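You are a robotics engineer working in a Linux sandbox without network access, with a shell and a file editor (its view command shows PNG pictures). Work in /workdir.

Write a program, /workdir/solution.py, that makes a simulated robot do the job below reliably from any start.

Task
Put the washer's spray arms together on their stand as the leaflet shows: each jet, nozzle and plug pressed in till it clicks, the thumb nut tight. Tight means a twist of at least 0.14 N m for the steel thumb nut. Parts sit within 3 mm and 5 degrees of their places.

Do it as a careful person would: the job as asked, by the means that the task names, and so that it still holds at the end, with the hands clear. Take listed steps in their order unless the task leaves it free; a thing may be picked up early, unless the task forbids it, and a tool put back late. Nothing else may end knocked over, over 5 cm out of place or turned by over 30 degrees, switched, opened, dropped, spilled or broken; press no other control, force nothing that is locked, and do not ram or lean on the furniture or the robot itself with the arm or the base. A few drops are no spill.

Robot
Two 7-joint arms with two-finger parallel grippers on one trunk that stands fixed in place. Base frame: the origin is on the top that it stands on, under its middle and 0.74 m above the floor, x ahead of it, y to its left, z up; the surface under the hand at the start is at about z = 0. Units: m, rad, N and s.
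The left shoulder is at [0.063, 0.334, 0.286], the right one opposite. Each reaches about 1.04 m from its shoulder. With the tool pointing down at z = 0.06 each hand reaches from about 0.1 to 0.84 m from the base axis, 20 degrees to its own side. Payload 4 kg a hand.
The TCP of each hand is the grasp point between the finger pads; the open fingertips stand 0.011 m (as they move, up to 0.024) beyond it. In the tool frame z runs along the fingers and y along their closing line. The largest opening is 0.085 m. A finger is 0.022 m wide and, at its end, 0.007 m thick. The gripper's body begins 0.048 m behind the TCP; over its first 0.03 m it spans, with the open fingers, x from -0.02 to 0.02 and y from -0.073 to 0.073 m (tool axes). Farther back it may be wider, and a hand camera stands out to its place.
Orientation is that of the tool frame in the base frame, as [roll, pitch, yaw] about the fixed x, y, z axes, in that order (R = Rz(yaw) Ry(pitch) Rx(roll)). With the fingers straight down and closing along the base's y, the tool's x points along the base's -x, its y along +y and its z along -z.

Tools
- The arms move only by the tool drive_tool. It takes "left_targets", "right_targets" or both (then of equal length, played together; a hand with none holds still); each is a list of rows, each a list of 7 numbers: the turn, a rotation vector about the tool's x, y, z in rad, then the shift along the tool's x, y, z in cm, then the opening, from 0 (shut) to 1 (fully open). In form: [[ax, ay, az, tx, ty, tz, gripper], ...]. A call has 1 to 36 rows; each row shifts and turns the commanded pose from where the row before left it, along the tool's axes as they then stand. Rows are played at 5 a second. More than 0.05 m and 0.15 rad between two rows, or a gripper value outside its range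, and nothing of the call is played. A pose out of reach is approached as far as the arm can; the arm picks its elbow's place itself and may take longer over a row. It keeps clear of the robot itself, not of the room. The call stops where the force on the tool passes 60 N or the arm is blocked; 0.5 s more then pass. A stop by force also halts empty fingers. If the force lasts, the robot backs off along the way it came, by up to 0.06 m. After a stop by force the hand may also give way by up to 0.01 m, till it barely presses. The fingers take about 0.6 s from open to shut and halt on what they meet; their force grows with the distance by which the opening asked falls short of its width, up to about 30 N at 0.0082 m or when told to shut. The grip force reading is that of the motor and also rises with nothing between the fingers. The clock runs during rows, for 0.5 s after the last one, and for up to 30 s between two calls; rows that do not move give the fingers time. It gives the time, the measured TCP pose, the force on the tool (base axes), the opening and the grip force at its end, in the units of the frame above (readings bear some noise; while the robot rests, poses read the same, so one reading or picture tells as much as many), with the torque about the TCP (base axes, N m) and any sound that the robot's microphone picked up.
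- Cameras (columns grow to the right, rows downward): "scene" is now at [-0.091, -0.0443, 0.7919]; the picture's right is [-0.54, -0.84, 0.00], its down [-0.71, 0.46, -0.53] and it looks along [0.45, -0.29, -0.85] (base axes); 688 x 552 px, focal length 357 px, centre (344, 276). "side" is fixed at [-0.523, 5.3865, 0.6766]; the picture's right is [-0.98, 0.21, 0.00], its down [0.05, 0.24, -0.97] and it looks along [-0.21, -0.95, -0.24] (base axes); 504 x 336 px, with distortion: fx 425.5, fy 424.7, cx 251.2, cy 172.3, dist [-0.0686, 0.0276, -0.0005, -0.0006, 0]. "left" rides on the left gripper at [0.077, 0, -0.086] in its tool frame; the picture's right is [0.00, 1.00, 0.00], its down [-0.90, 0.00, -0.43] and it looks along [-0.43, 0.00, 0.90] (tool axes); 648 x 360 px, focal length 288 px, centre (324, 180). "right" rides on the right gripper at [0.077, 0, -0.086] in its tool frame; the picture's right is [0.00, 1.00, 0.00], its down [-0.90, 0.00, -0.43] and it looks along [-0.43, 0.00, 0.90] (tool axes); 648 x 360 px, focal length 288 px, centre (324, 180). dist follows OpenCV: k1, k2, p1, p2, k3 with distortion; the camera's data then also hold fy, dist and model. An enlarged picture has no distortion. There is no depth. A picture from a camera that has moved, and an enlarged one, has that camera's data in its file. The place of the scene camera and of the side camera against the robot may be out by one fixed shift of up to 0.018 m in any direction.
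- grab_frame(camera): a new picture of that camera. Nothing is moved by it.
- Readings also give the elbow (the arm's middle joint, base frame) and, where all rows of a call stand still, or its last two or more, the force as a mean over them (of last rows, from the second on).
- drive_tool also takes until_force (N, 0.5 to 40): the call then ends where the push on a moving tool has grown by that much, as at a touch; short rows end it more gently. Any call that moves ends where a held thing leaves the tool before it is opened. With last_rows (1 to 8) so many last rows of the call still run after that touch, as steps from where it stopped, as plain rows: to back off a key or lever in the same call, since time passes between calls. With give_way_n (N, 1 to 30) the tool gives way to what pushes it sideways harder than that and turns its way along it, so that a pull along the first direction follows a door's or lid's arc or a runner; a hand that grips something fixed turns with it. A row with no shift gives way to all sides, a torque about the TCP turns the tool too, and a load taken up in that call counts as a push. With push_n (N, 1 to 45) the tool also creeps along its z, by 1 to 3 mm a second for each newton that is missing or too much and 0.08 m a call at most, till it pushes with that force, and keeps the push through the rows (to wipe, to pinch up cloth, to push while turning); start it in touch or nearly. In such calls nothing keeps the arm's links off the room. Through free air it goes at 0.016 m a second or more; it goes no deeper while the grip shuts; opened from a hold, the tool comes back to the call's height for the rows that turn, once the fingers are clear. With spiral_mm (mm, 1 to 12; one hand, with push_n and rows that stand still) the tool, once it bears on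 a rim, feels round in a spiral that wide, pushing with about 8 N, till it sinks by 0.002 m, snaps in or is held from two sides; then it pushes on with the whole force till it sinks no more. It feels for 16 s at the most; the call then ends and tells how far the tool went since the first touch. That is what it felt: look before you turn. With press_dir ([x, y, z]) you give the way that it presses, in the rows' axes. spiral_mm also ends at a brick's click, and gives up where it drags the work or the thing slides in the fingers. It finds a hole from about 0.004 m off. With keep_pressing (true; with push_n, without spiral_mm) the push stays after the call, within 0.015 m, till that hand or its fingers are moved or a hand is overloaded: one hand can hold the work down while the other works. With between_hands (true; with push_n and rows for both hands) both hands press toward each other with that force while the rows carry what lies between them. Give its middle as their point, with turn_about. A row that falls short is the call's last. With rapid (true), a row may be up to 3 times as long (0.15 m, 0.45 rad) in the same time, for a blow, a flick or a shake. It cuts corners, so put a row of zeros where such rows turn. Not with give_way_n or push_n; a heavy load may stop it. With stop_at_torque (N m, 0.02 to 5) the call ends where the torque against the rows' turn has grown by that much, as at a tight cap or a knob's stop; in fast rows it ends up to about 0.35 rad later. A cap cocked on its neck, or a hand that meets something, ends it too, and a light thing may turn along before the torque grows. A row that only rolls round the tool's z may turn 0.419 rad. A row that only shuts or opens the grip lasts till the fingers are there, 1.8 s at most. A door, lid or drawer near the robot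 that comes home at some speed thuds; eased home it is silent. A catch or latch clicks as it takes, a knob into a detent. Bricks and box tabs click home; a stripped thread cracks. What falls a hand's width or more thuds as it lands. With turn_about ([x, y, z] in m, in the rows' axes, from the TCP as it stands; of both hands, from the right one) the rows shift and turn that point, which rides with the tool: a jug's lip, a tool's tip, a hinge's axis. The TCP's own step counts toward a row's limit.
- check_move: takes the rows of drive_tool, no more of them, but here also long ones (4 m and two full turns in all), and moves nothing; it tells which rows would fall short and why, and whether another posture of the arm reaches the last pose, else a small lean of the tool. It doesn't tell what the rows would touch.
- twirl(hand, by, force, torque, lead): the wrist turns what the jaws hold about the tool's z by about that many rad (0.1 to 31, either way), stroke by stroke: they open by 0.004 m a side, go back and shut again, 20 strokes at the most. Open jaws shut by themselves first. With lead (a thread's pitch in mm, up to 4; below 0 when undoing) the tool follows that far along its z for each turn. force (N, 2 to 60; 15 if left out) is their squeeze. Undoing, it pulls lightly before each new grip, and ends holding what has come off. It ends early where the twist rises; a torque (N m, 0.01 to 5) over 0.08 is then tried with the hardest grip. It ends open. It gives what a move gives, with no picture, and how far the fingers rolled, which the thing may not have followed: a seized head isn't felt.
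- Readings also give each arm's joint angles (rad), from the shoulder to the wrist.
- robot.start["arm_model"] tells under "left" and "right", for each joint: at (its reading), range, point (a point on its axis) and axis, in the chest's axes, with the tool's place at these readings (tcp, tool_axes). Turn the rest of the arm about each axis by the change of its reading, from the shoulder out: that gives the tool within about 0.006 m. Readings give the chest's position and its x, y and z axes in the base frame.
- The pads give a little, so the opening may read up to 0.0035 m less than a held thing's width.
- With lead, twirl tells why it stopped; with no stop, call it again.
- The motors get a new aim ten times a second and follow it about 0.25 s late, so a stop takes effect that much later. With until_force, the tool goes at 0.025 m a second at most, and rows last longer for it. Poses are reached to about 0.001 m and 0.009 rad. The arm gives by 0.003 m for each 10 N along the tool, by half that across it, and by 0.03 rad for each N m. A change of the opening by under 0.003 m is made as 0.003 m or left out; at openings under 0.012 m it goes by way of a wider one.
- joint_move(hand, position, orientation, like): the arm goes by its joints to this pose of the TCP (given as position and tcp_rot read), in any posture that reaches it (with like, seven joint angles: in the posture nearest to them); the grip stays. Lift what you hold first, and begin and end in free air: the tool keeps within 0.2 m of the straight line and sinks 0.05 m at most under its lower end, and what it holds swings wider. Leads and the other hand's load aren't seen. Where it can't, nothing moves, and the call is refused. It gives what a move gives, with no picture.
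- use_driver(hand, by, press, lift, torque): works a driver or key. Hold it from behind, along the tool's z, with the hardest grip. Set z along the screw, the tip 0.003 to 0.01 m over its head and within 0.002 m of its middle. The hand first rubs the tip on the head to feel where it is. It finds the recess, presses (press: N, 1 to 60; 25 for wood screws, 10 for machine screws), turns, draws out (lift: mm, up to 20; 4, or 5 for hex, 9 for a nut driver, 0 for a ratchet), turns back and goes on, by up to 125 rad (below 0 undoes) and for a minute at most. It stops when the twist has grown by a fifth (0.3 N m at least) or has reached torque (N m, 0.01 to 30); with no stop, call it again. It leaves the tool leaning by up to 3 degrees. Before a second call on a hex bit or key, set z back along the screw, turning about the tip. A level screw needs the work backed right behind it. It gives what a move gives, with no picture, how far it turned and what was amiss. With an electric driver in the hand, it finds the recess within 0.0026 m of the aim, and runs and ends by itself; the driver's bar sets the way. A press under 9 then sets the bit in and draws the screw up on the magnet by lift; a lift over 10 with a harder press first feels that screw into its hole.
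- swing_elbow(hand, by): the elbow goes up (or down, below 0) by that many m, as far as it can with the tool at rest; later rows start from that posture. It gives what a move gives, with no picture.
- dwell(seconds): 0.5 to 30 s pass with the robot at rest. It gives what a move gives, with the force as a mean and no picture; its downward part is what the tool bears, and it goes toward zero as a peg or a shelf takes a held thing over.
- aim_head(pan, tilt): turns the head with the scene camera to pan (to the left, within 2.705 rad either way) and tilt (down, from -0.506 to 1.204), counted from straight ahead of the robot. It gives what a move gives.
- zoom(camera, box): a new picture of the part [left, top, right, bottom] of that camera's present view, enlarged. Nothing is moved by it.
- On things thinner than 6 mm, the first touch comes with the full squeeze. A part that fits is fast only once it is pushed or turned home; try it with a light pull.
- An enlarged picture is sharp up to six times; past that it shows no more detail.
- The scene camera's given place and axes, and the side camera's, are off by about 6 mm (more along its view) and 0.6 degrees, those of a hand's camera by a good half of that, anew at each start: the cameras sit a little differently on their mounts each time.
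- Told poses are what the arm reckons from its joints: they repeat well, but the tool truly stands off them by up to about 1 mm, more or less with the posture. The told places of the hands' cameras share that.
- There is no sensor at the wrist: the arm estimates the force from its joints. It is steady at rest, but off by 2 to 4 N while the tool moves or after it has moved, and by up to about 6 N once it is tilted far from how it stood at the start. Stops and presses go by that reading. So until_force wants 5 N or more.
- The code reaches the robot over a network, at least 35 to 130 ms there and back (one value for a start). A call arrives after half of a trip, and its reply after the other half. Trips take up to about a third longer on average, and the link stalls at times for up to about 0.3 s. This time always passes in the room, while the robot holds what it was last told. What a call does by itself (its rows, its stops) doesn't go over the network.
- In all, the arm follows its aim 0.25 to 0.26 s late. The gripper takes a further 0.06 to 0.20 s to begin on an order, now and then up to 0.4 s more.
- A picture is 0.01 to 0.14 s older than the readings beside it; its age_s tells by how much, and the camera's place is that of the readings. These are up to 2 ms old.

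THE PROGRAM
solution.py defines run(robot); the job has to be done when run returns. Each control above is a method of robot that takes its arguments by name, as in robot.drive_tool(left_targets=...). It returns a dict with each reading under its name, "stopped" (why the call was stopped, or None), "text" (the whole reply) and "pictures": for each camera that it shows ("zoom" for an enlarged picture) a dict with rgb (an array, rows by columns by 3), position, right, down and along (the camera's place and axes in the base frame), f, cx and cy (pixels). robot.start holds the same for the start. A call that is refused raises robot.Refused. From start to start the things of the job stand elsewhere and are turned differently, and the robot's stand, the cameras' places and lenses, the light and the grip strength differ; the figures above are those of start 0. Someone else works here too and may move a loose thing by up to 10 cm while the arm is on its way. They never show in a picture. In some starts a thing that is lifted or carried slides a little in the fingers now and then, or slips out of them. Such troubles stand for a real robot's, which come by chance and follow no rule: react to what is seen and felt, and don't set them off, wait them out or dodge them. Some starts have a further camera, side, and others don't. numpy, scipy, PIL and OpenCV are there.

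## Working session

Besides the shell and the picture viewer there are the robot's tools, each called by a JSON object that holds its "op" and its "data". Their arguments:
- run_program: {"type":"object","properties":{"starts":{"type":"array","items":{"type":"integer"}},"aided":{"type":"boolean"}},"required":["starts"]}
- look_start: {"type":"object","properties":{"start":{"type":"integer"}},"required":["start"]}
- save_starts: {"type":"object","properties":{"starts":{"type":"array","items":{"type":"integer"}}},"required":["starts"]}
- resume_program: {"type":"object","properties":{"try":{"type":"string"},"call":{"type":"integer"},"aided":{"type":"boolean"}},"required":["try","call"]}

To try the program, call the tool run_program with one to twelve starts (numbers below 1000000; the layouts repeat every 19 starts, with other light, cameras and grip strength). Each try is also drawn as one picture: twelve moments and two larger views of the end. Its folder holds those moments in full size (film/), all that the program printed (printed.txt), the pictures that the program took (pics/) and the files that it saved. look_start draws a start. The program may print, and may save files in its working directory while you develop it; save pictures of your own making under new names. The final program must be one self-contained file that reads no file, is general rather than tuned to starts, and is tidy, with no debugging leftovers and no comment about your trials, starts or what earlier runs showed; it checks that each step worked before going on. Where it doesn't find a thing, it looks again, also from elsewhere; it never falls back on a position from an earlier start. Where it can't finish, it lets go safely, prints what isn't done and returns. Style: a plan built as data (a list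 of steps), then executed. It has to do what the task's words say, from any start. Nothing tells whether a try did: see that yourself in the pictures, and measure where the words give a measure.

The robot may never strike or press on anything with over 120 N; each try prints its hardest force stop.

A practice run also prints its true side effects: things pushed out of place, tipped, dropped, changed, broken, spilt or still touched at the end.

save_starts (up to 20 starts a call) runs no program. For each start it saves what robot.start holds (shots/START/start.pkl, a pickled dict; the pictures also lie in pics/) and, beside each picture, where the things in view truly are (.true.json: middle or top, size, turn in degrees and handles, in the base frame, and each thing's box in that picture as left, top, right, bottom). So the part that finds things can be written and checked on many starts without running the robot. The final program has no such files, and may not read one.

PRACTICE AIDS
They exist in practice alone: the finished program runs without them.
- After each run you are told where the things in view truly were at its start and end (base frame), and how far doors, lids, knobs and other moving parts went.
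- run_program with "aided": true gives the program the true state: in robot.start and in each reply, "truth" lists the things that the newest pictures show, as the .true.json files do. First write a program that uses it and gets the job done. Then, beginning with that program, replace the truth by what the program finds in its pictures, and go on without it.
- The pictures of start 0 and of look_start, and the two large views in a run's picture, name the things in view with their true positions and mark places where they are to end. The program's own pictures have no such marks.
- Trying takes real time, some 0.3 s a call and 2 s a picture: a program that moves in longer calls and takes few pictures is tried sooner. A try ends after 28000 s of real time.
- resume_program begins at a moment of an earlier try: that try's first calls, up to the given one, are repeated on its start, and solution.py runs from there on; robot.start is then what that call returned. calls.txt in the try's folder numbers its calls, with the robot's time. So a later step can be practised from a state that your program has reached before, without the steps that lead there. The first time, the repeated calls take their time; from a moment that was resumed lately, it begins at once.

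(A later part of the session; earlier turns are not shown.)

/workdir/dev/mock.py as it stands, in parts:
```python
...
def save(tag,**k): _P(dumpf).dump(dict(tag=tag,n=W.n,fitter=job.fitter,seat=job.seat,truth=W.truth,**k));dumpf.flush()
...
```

View /workdir/pics/end062.png

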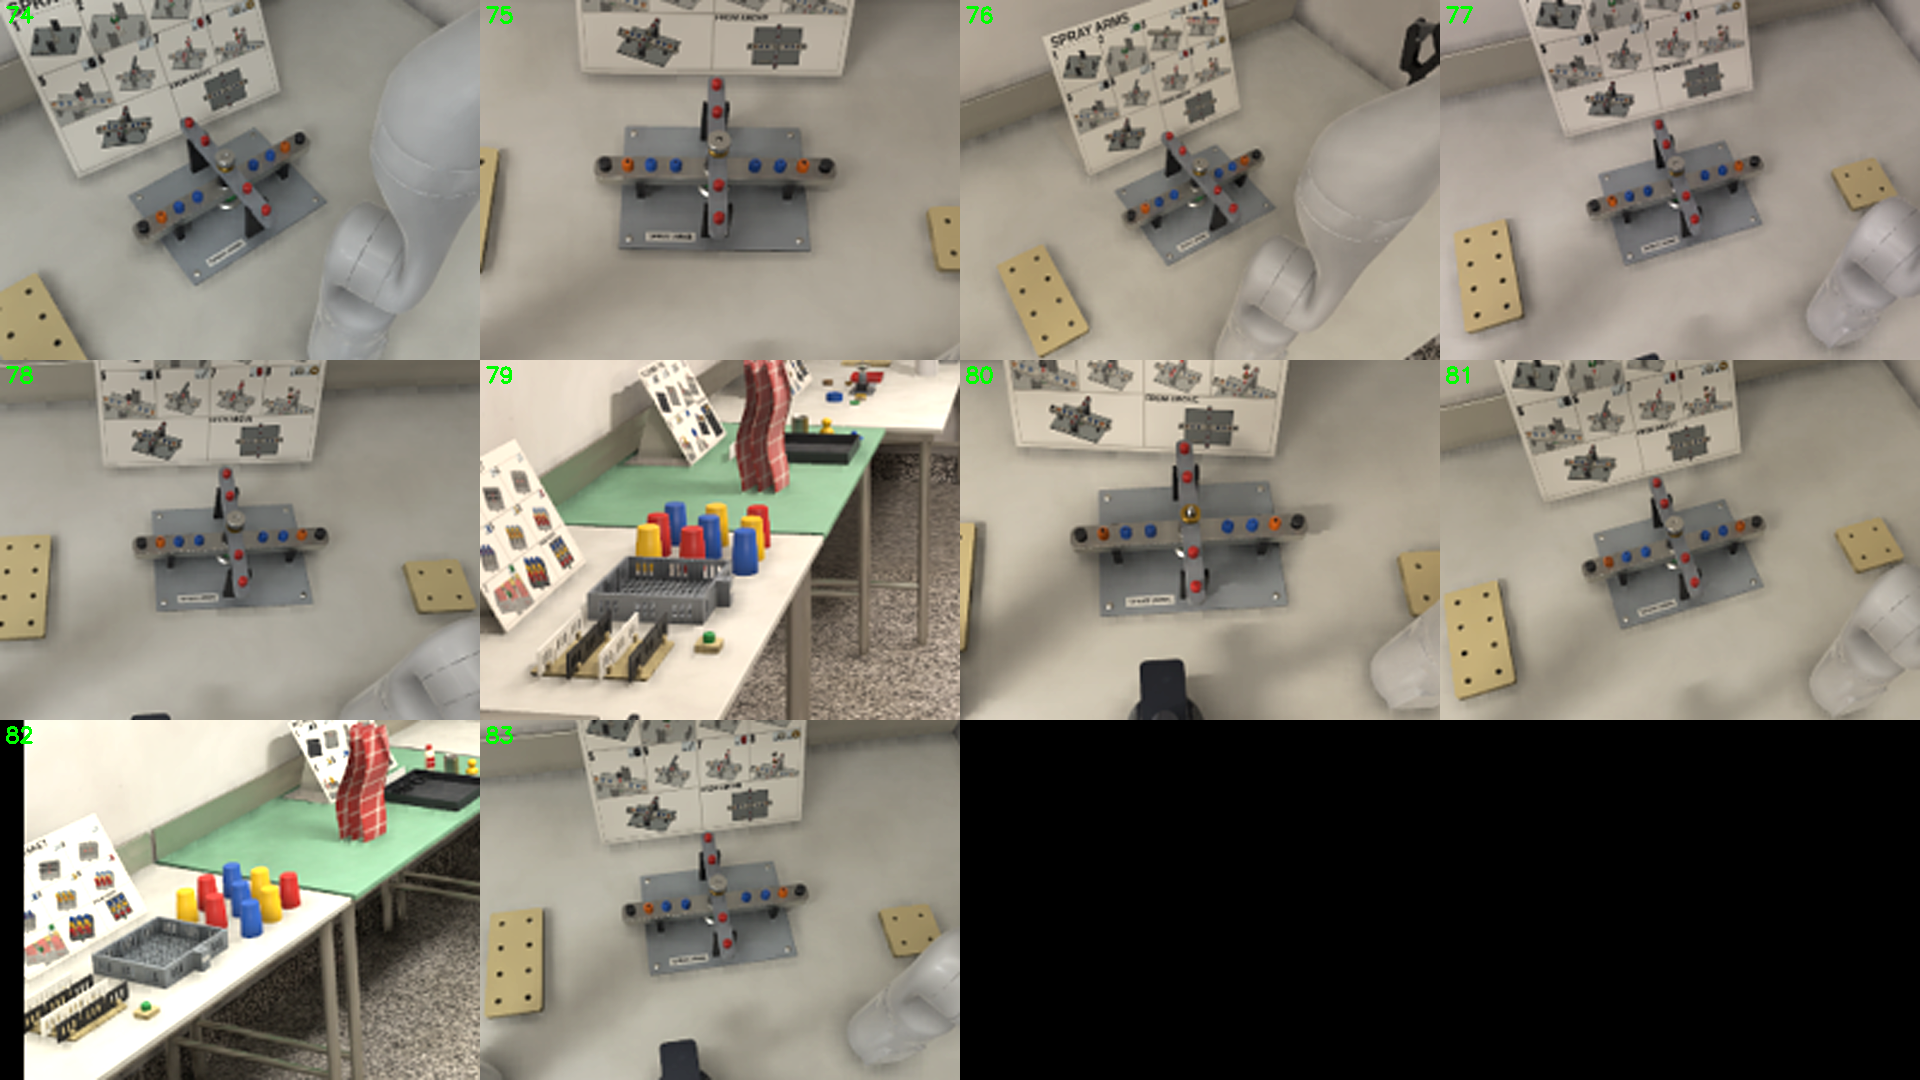

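```bash
cd /workdir; python3 - <<'P'
import glob,numpy as np,cv2
from PIL import Image
rows=[]
for s in (79,82):
    im=Image.open(f'runs/062_start{s}/film.png').convert('RGB');w,h=im.size
    a=np.array(im.crop((0,600,w,h)))
    z=sorted(glob.glob(f'runs/062_start{s}/pics/*_zoom.png'),key=lambda f:int(f.split('/')[-1].split('_')[0]))
    b=cv2.resize(np.array(Image.open(z[-1]).convert('RGB')),(640,a.shape[0]))
    rows.append(np.hstack([a,b]))
Image.fromarray(np.vstack(rows)).save('pics/end062b.png')
P
tail -3 runs/062_start79/calls.txt; grep -c zoom runs/062_start82/calls.txt
```

```text
1015 1649.2 s drive_tool
1016 1649.3 s zoom
1017 1656.0 s joint_move
110
```

View /workdir/pics/end062b.png

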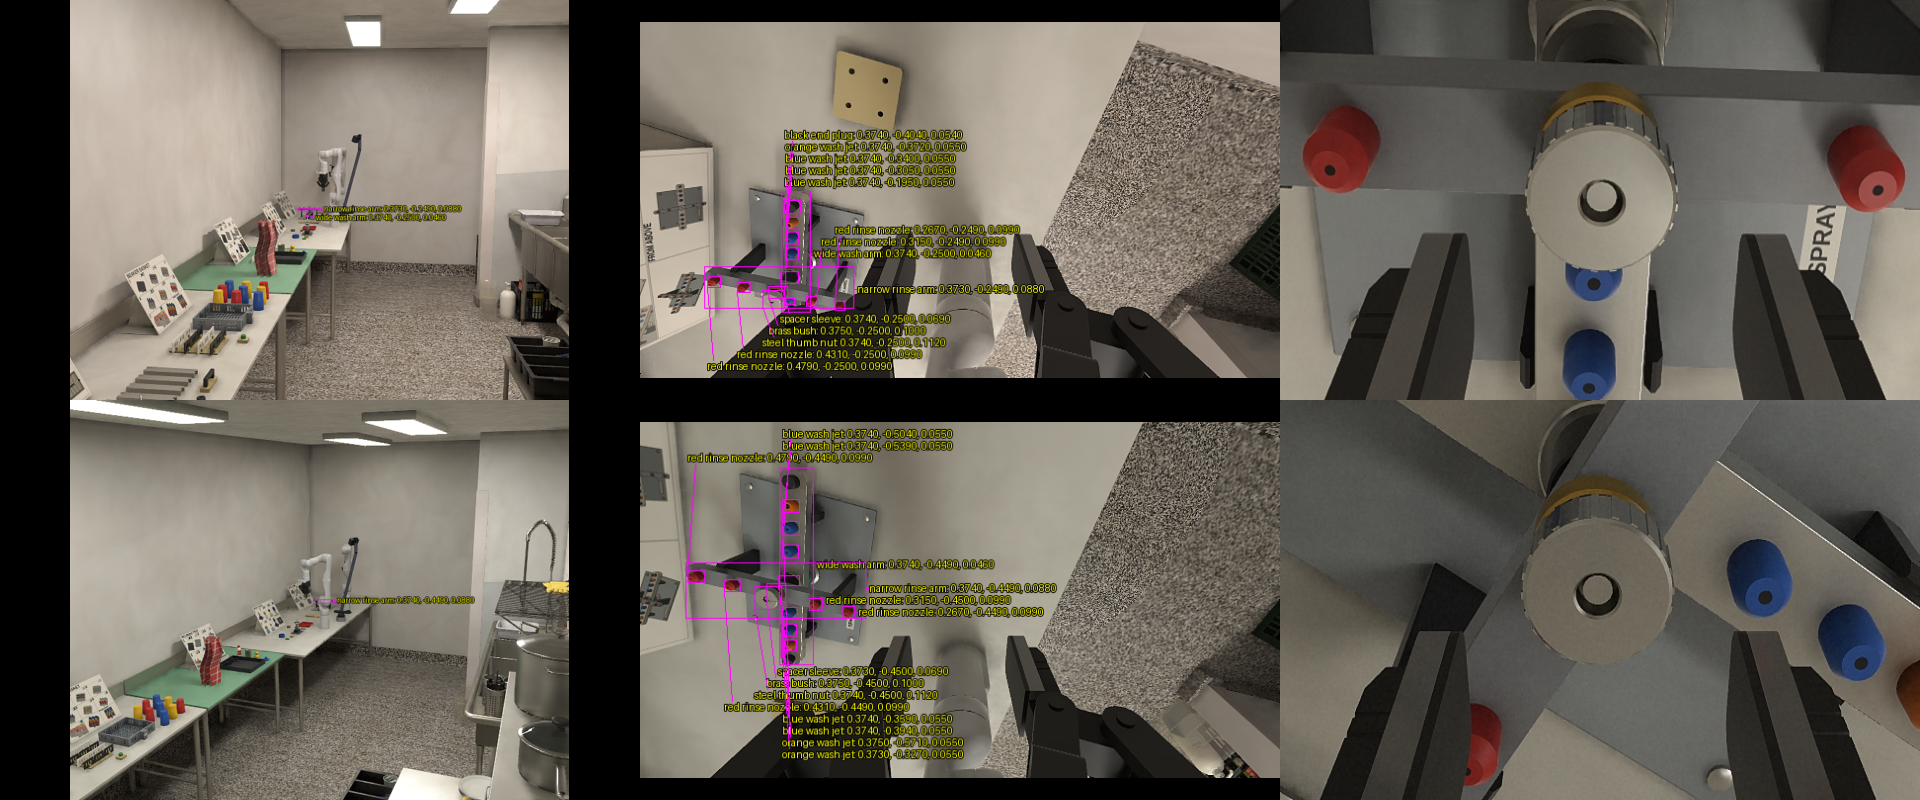

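```bash
cd /workdir; python3 - <<'P'
import glob,numpy as np,cv2
from PIL import Image
z=sorted(glob.glob('runs/062_start79/pics/*_zoom.png'),key=lambda f:int(f.split('/')[-1].split('_')[0]))
z=z[-64:-28]
ims=[]
for f in z:
    b=cv2.resize(np.array(Image.open(f).convert('RGB')),(320,180));cv2.putText(b,f.split('/')[-1][:4],(4,18),0,.6,(0,255,0),2);ims.append(b)
Image.fromarray(np.vstack([np.hstack(ims[i:i+6]) for i in range(0,36,6)])).save('pics/end062c.png')
P
cmp solution.py runs/062_start79/solution.py && echo "final file is the tested one"
```

```text
final file is the tested one
```

View /workdir/pics/end062c.png

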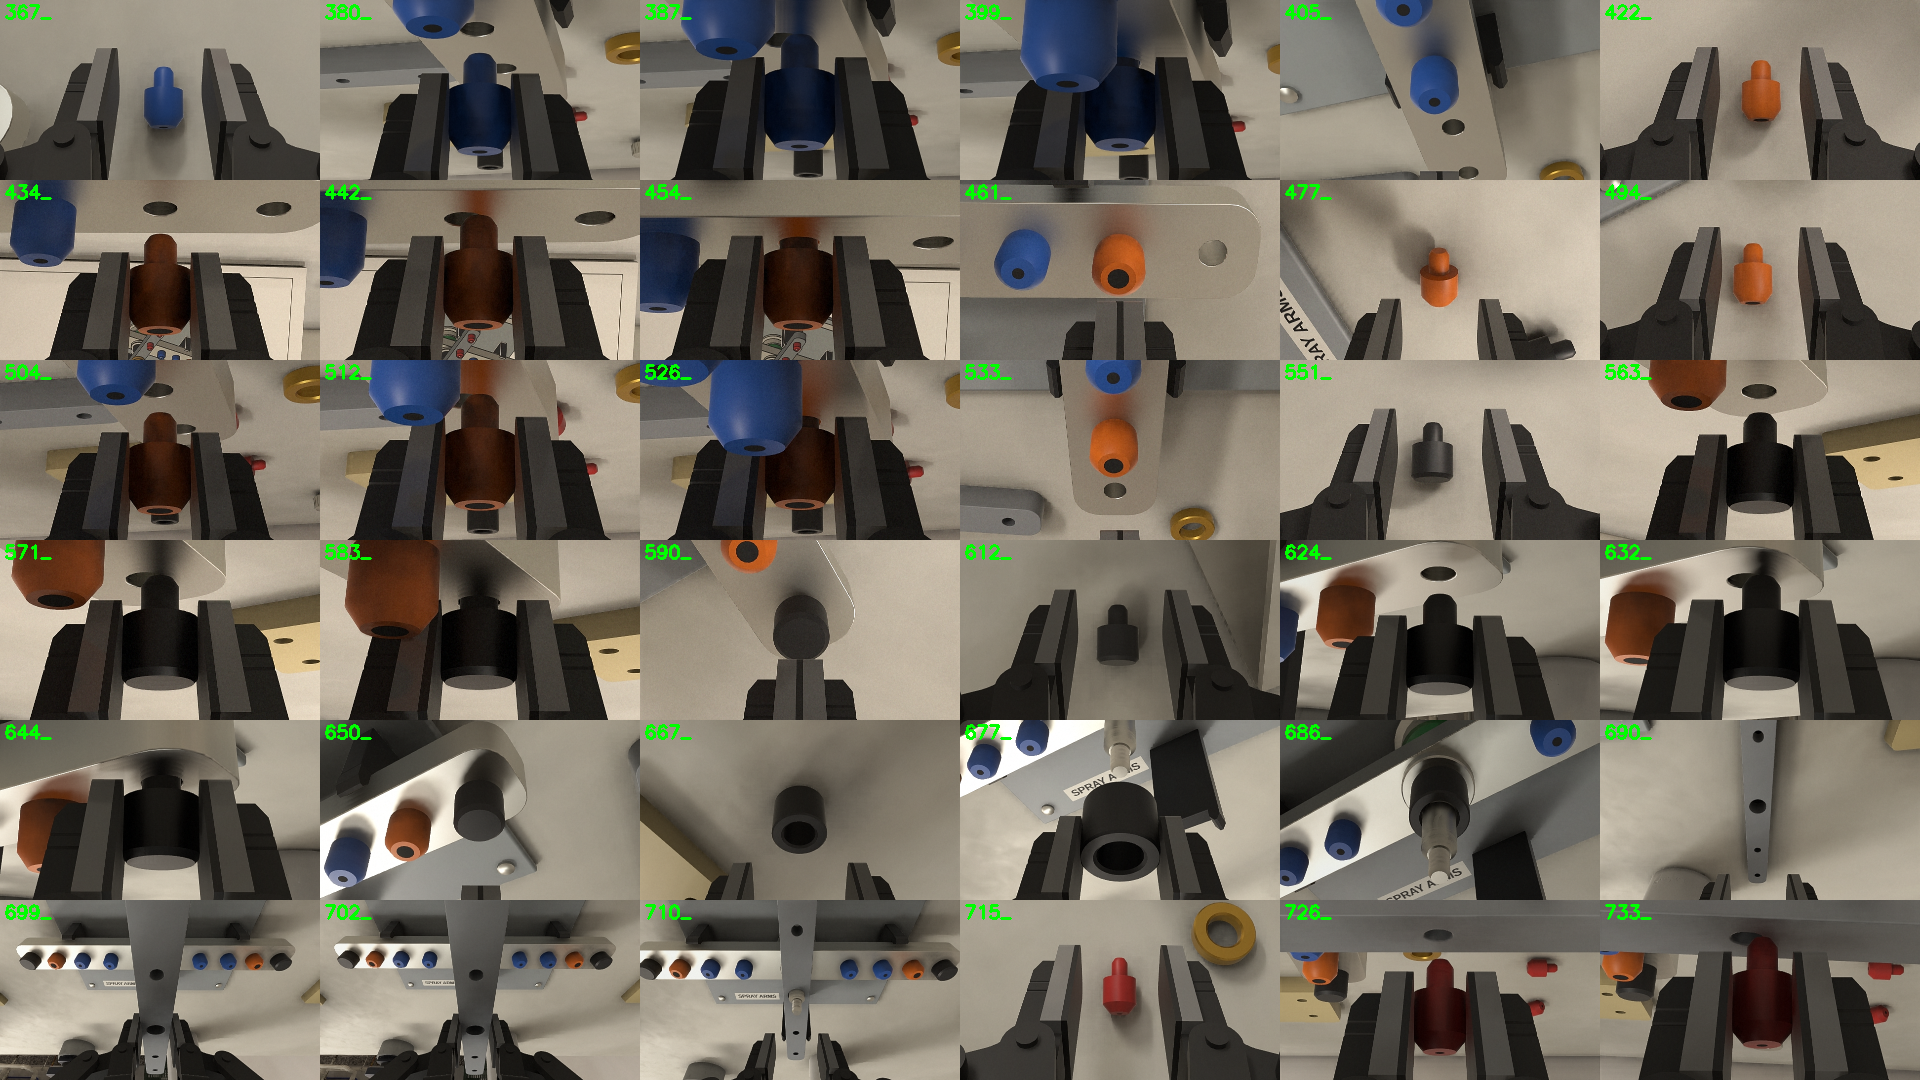

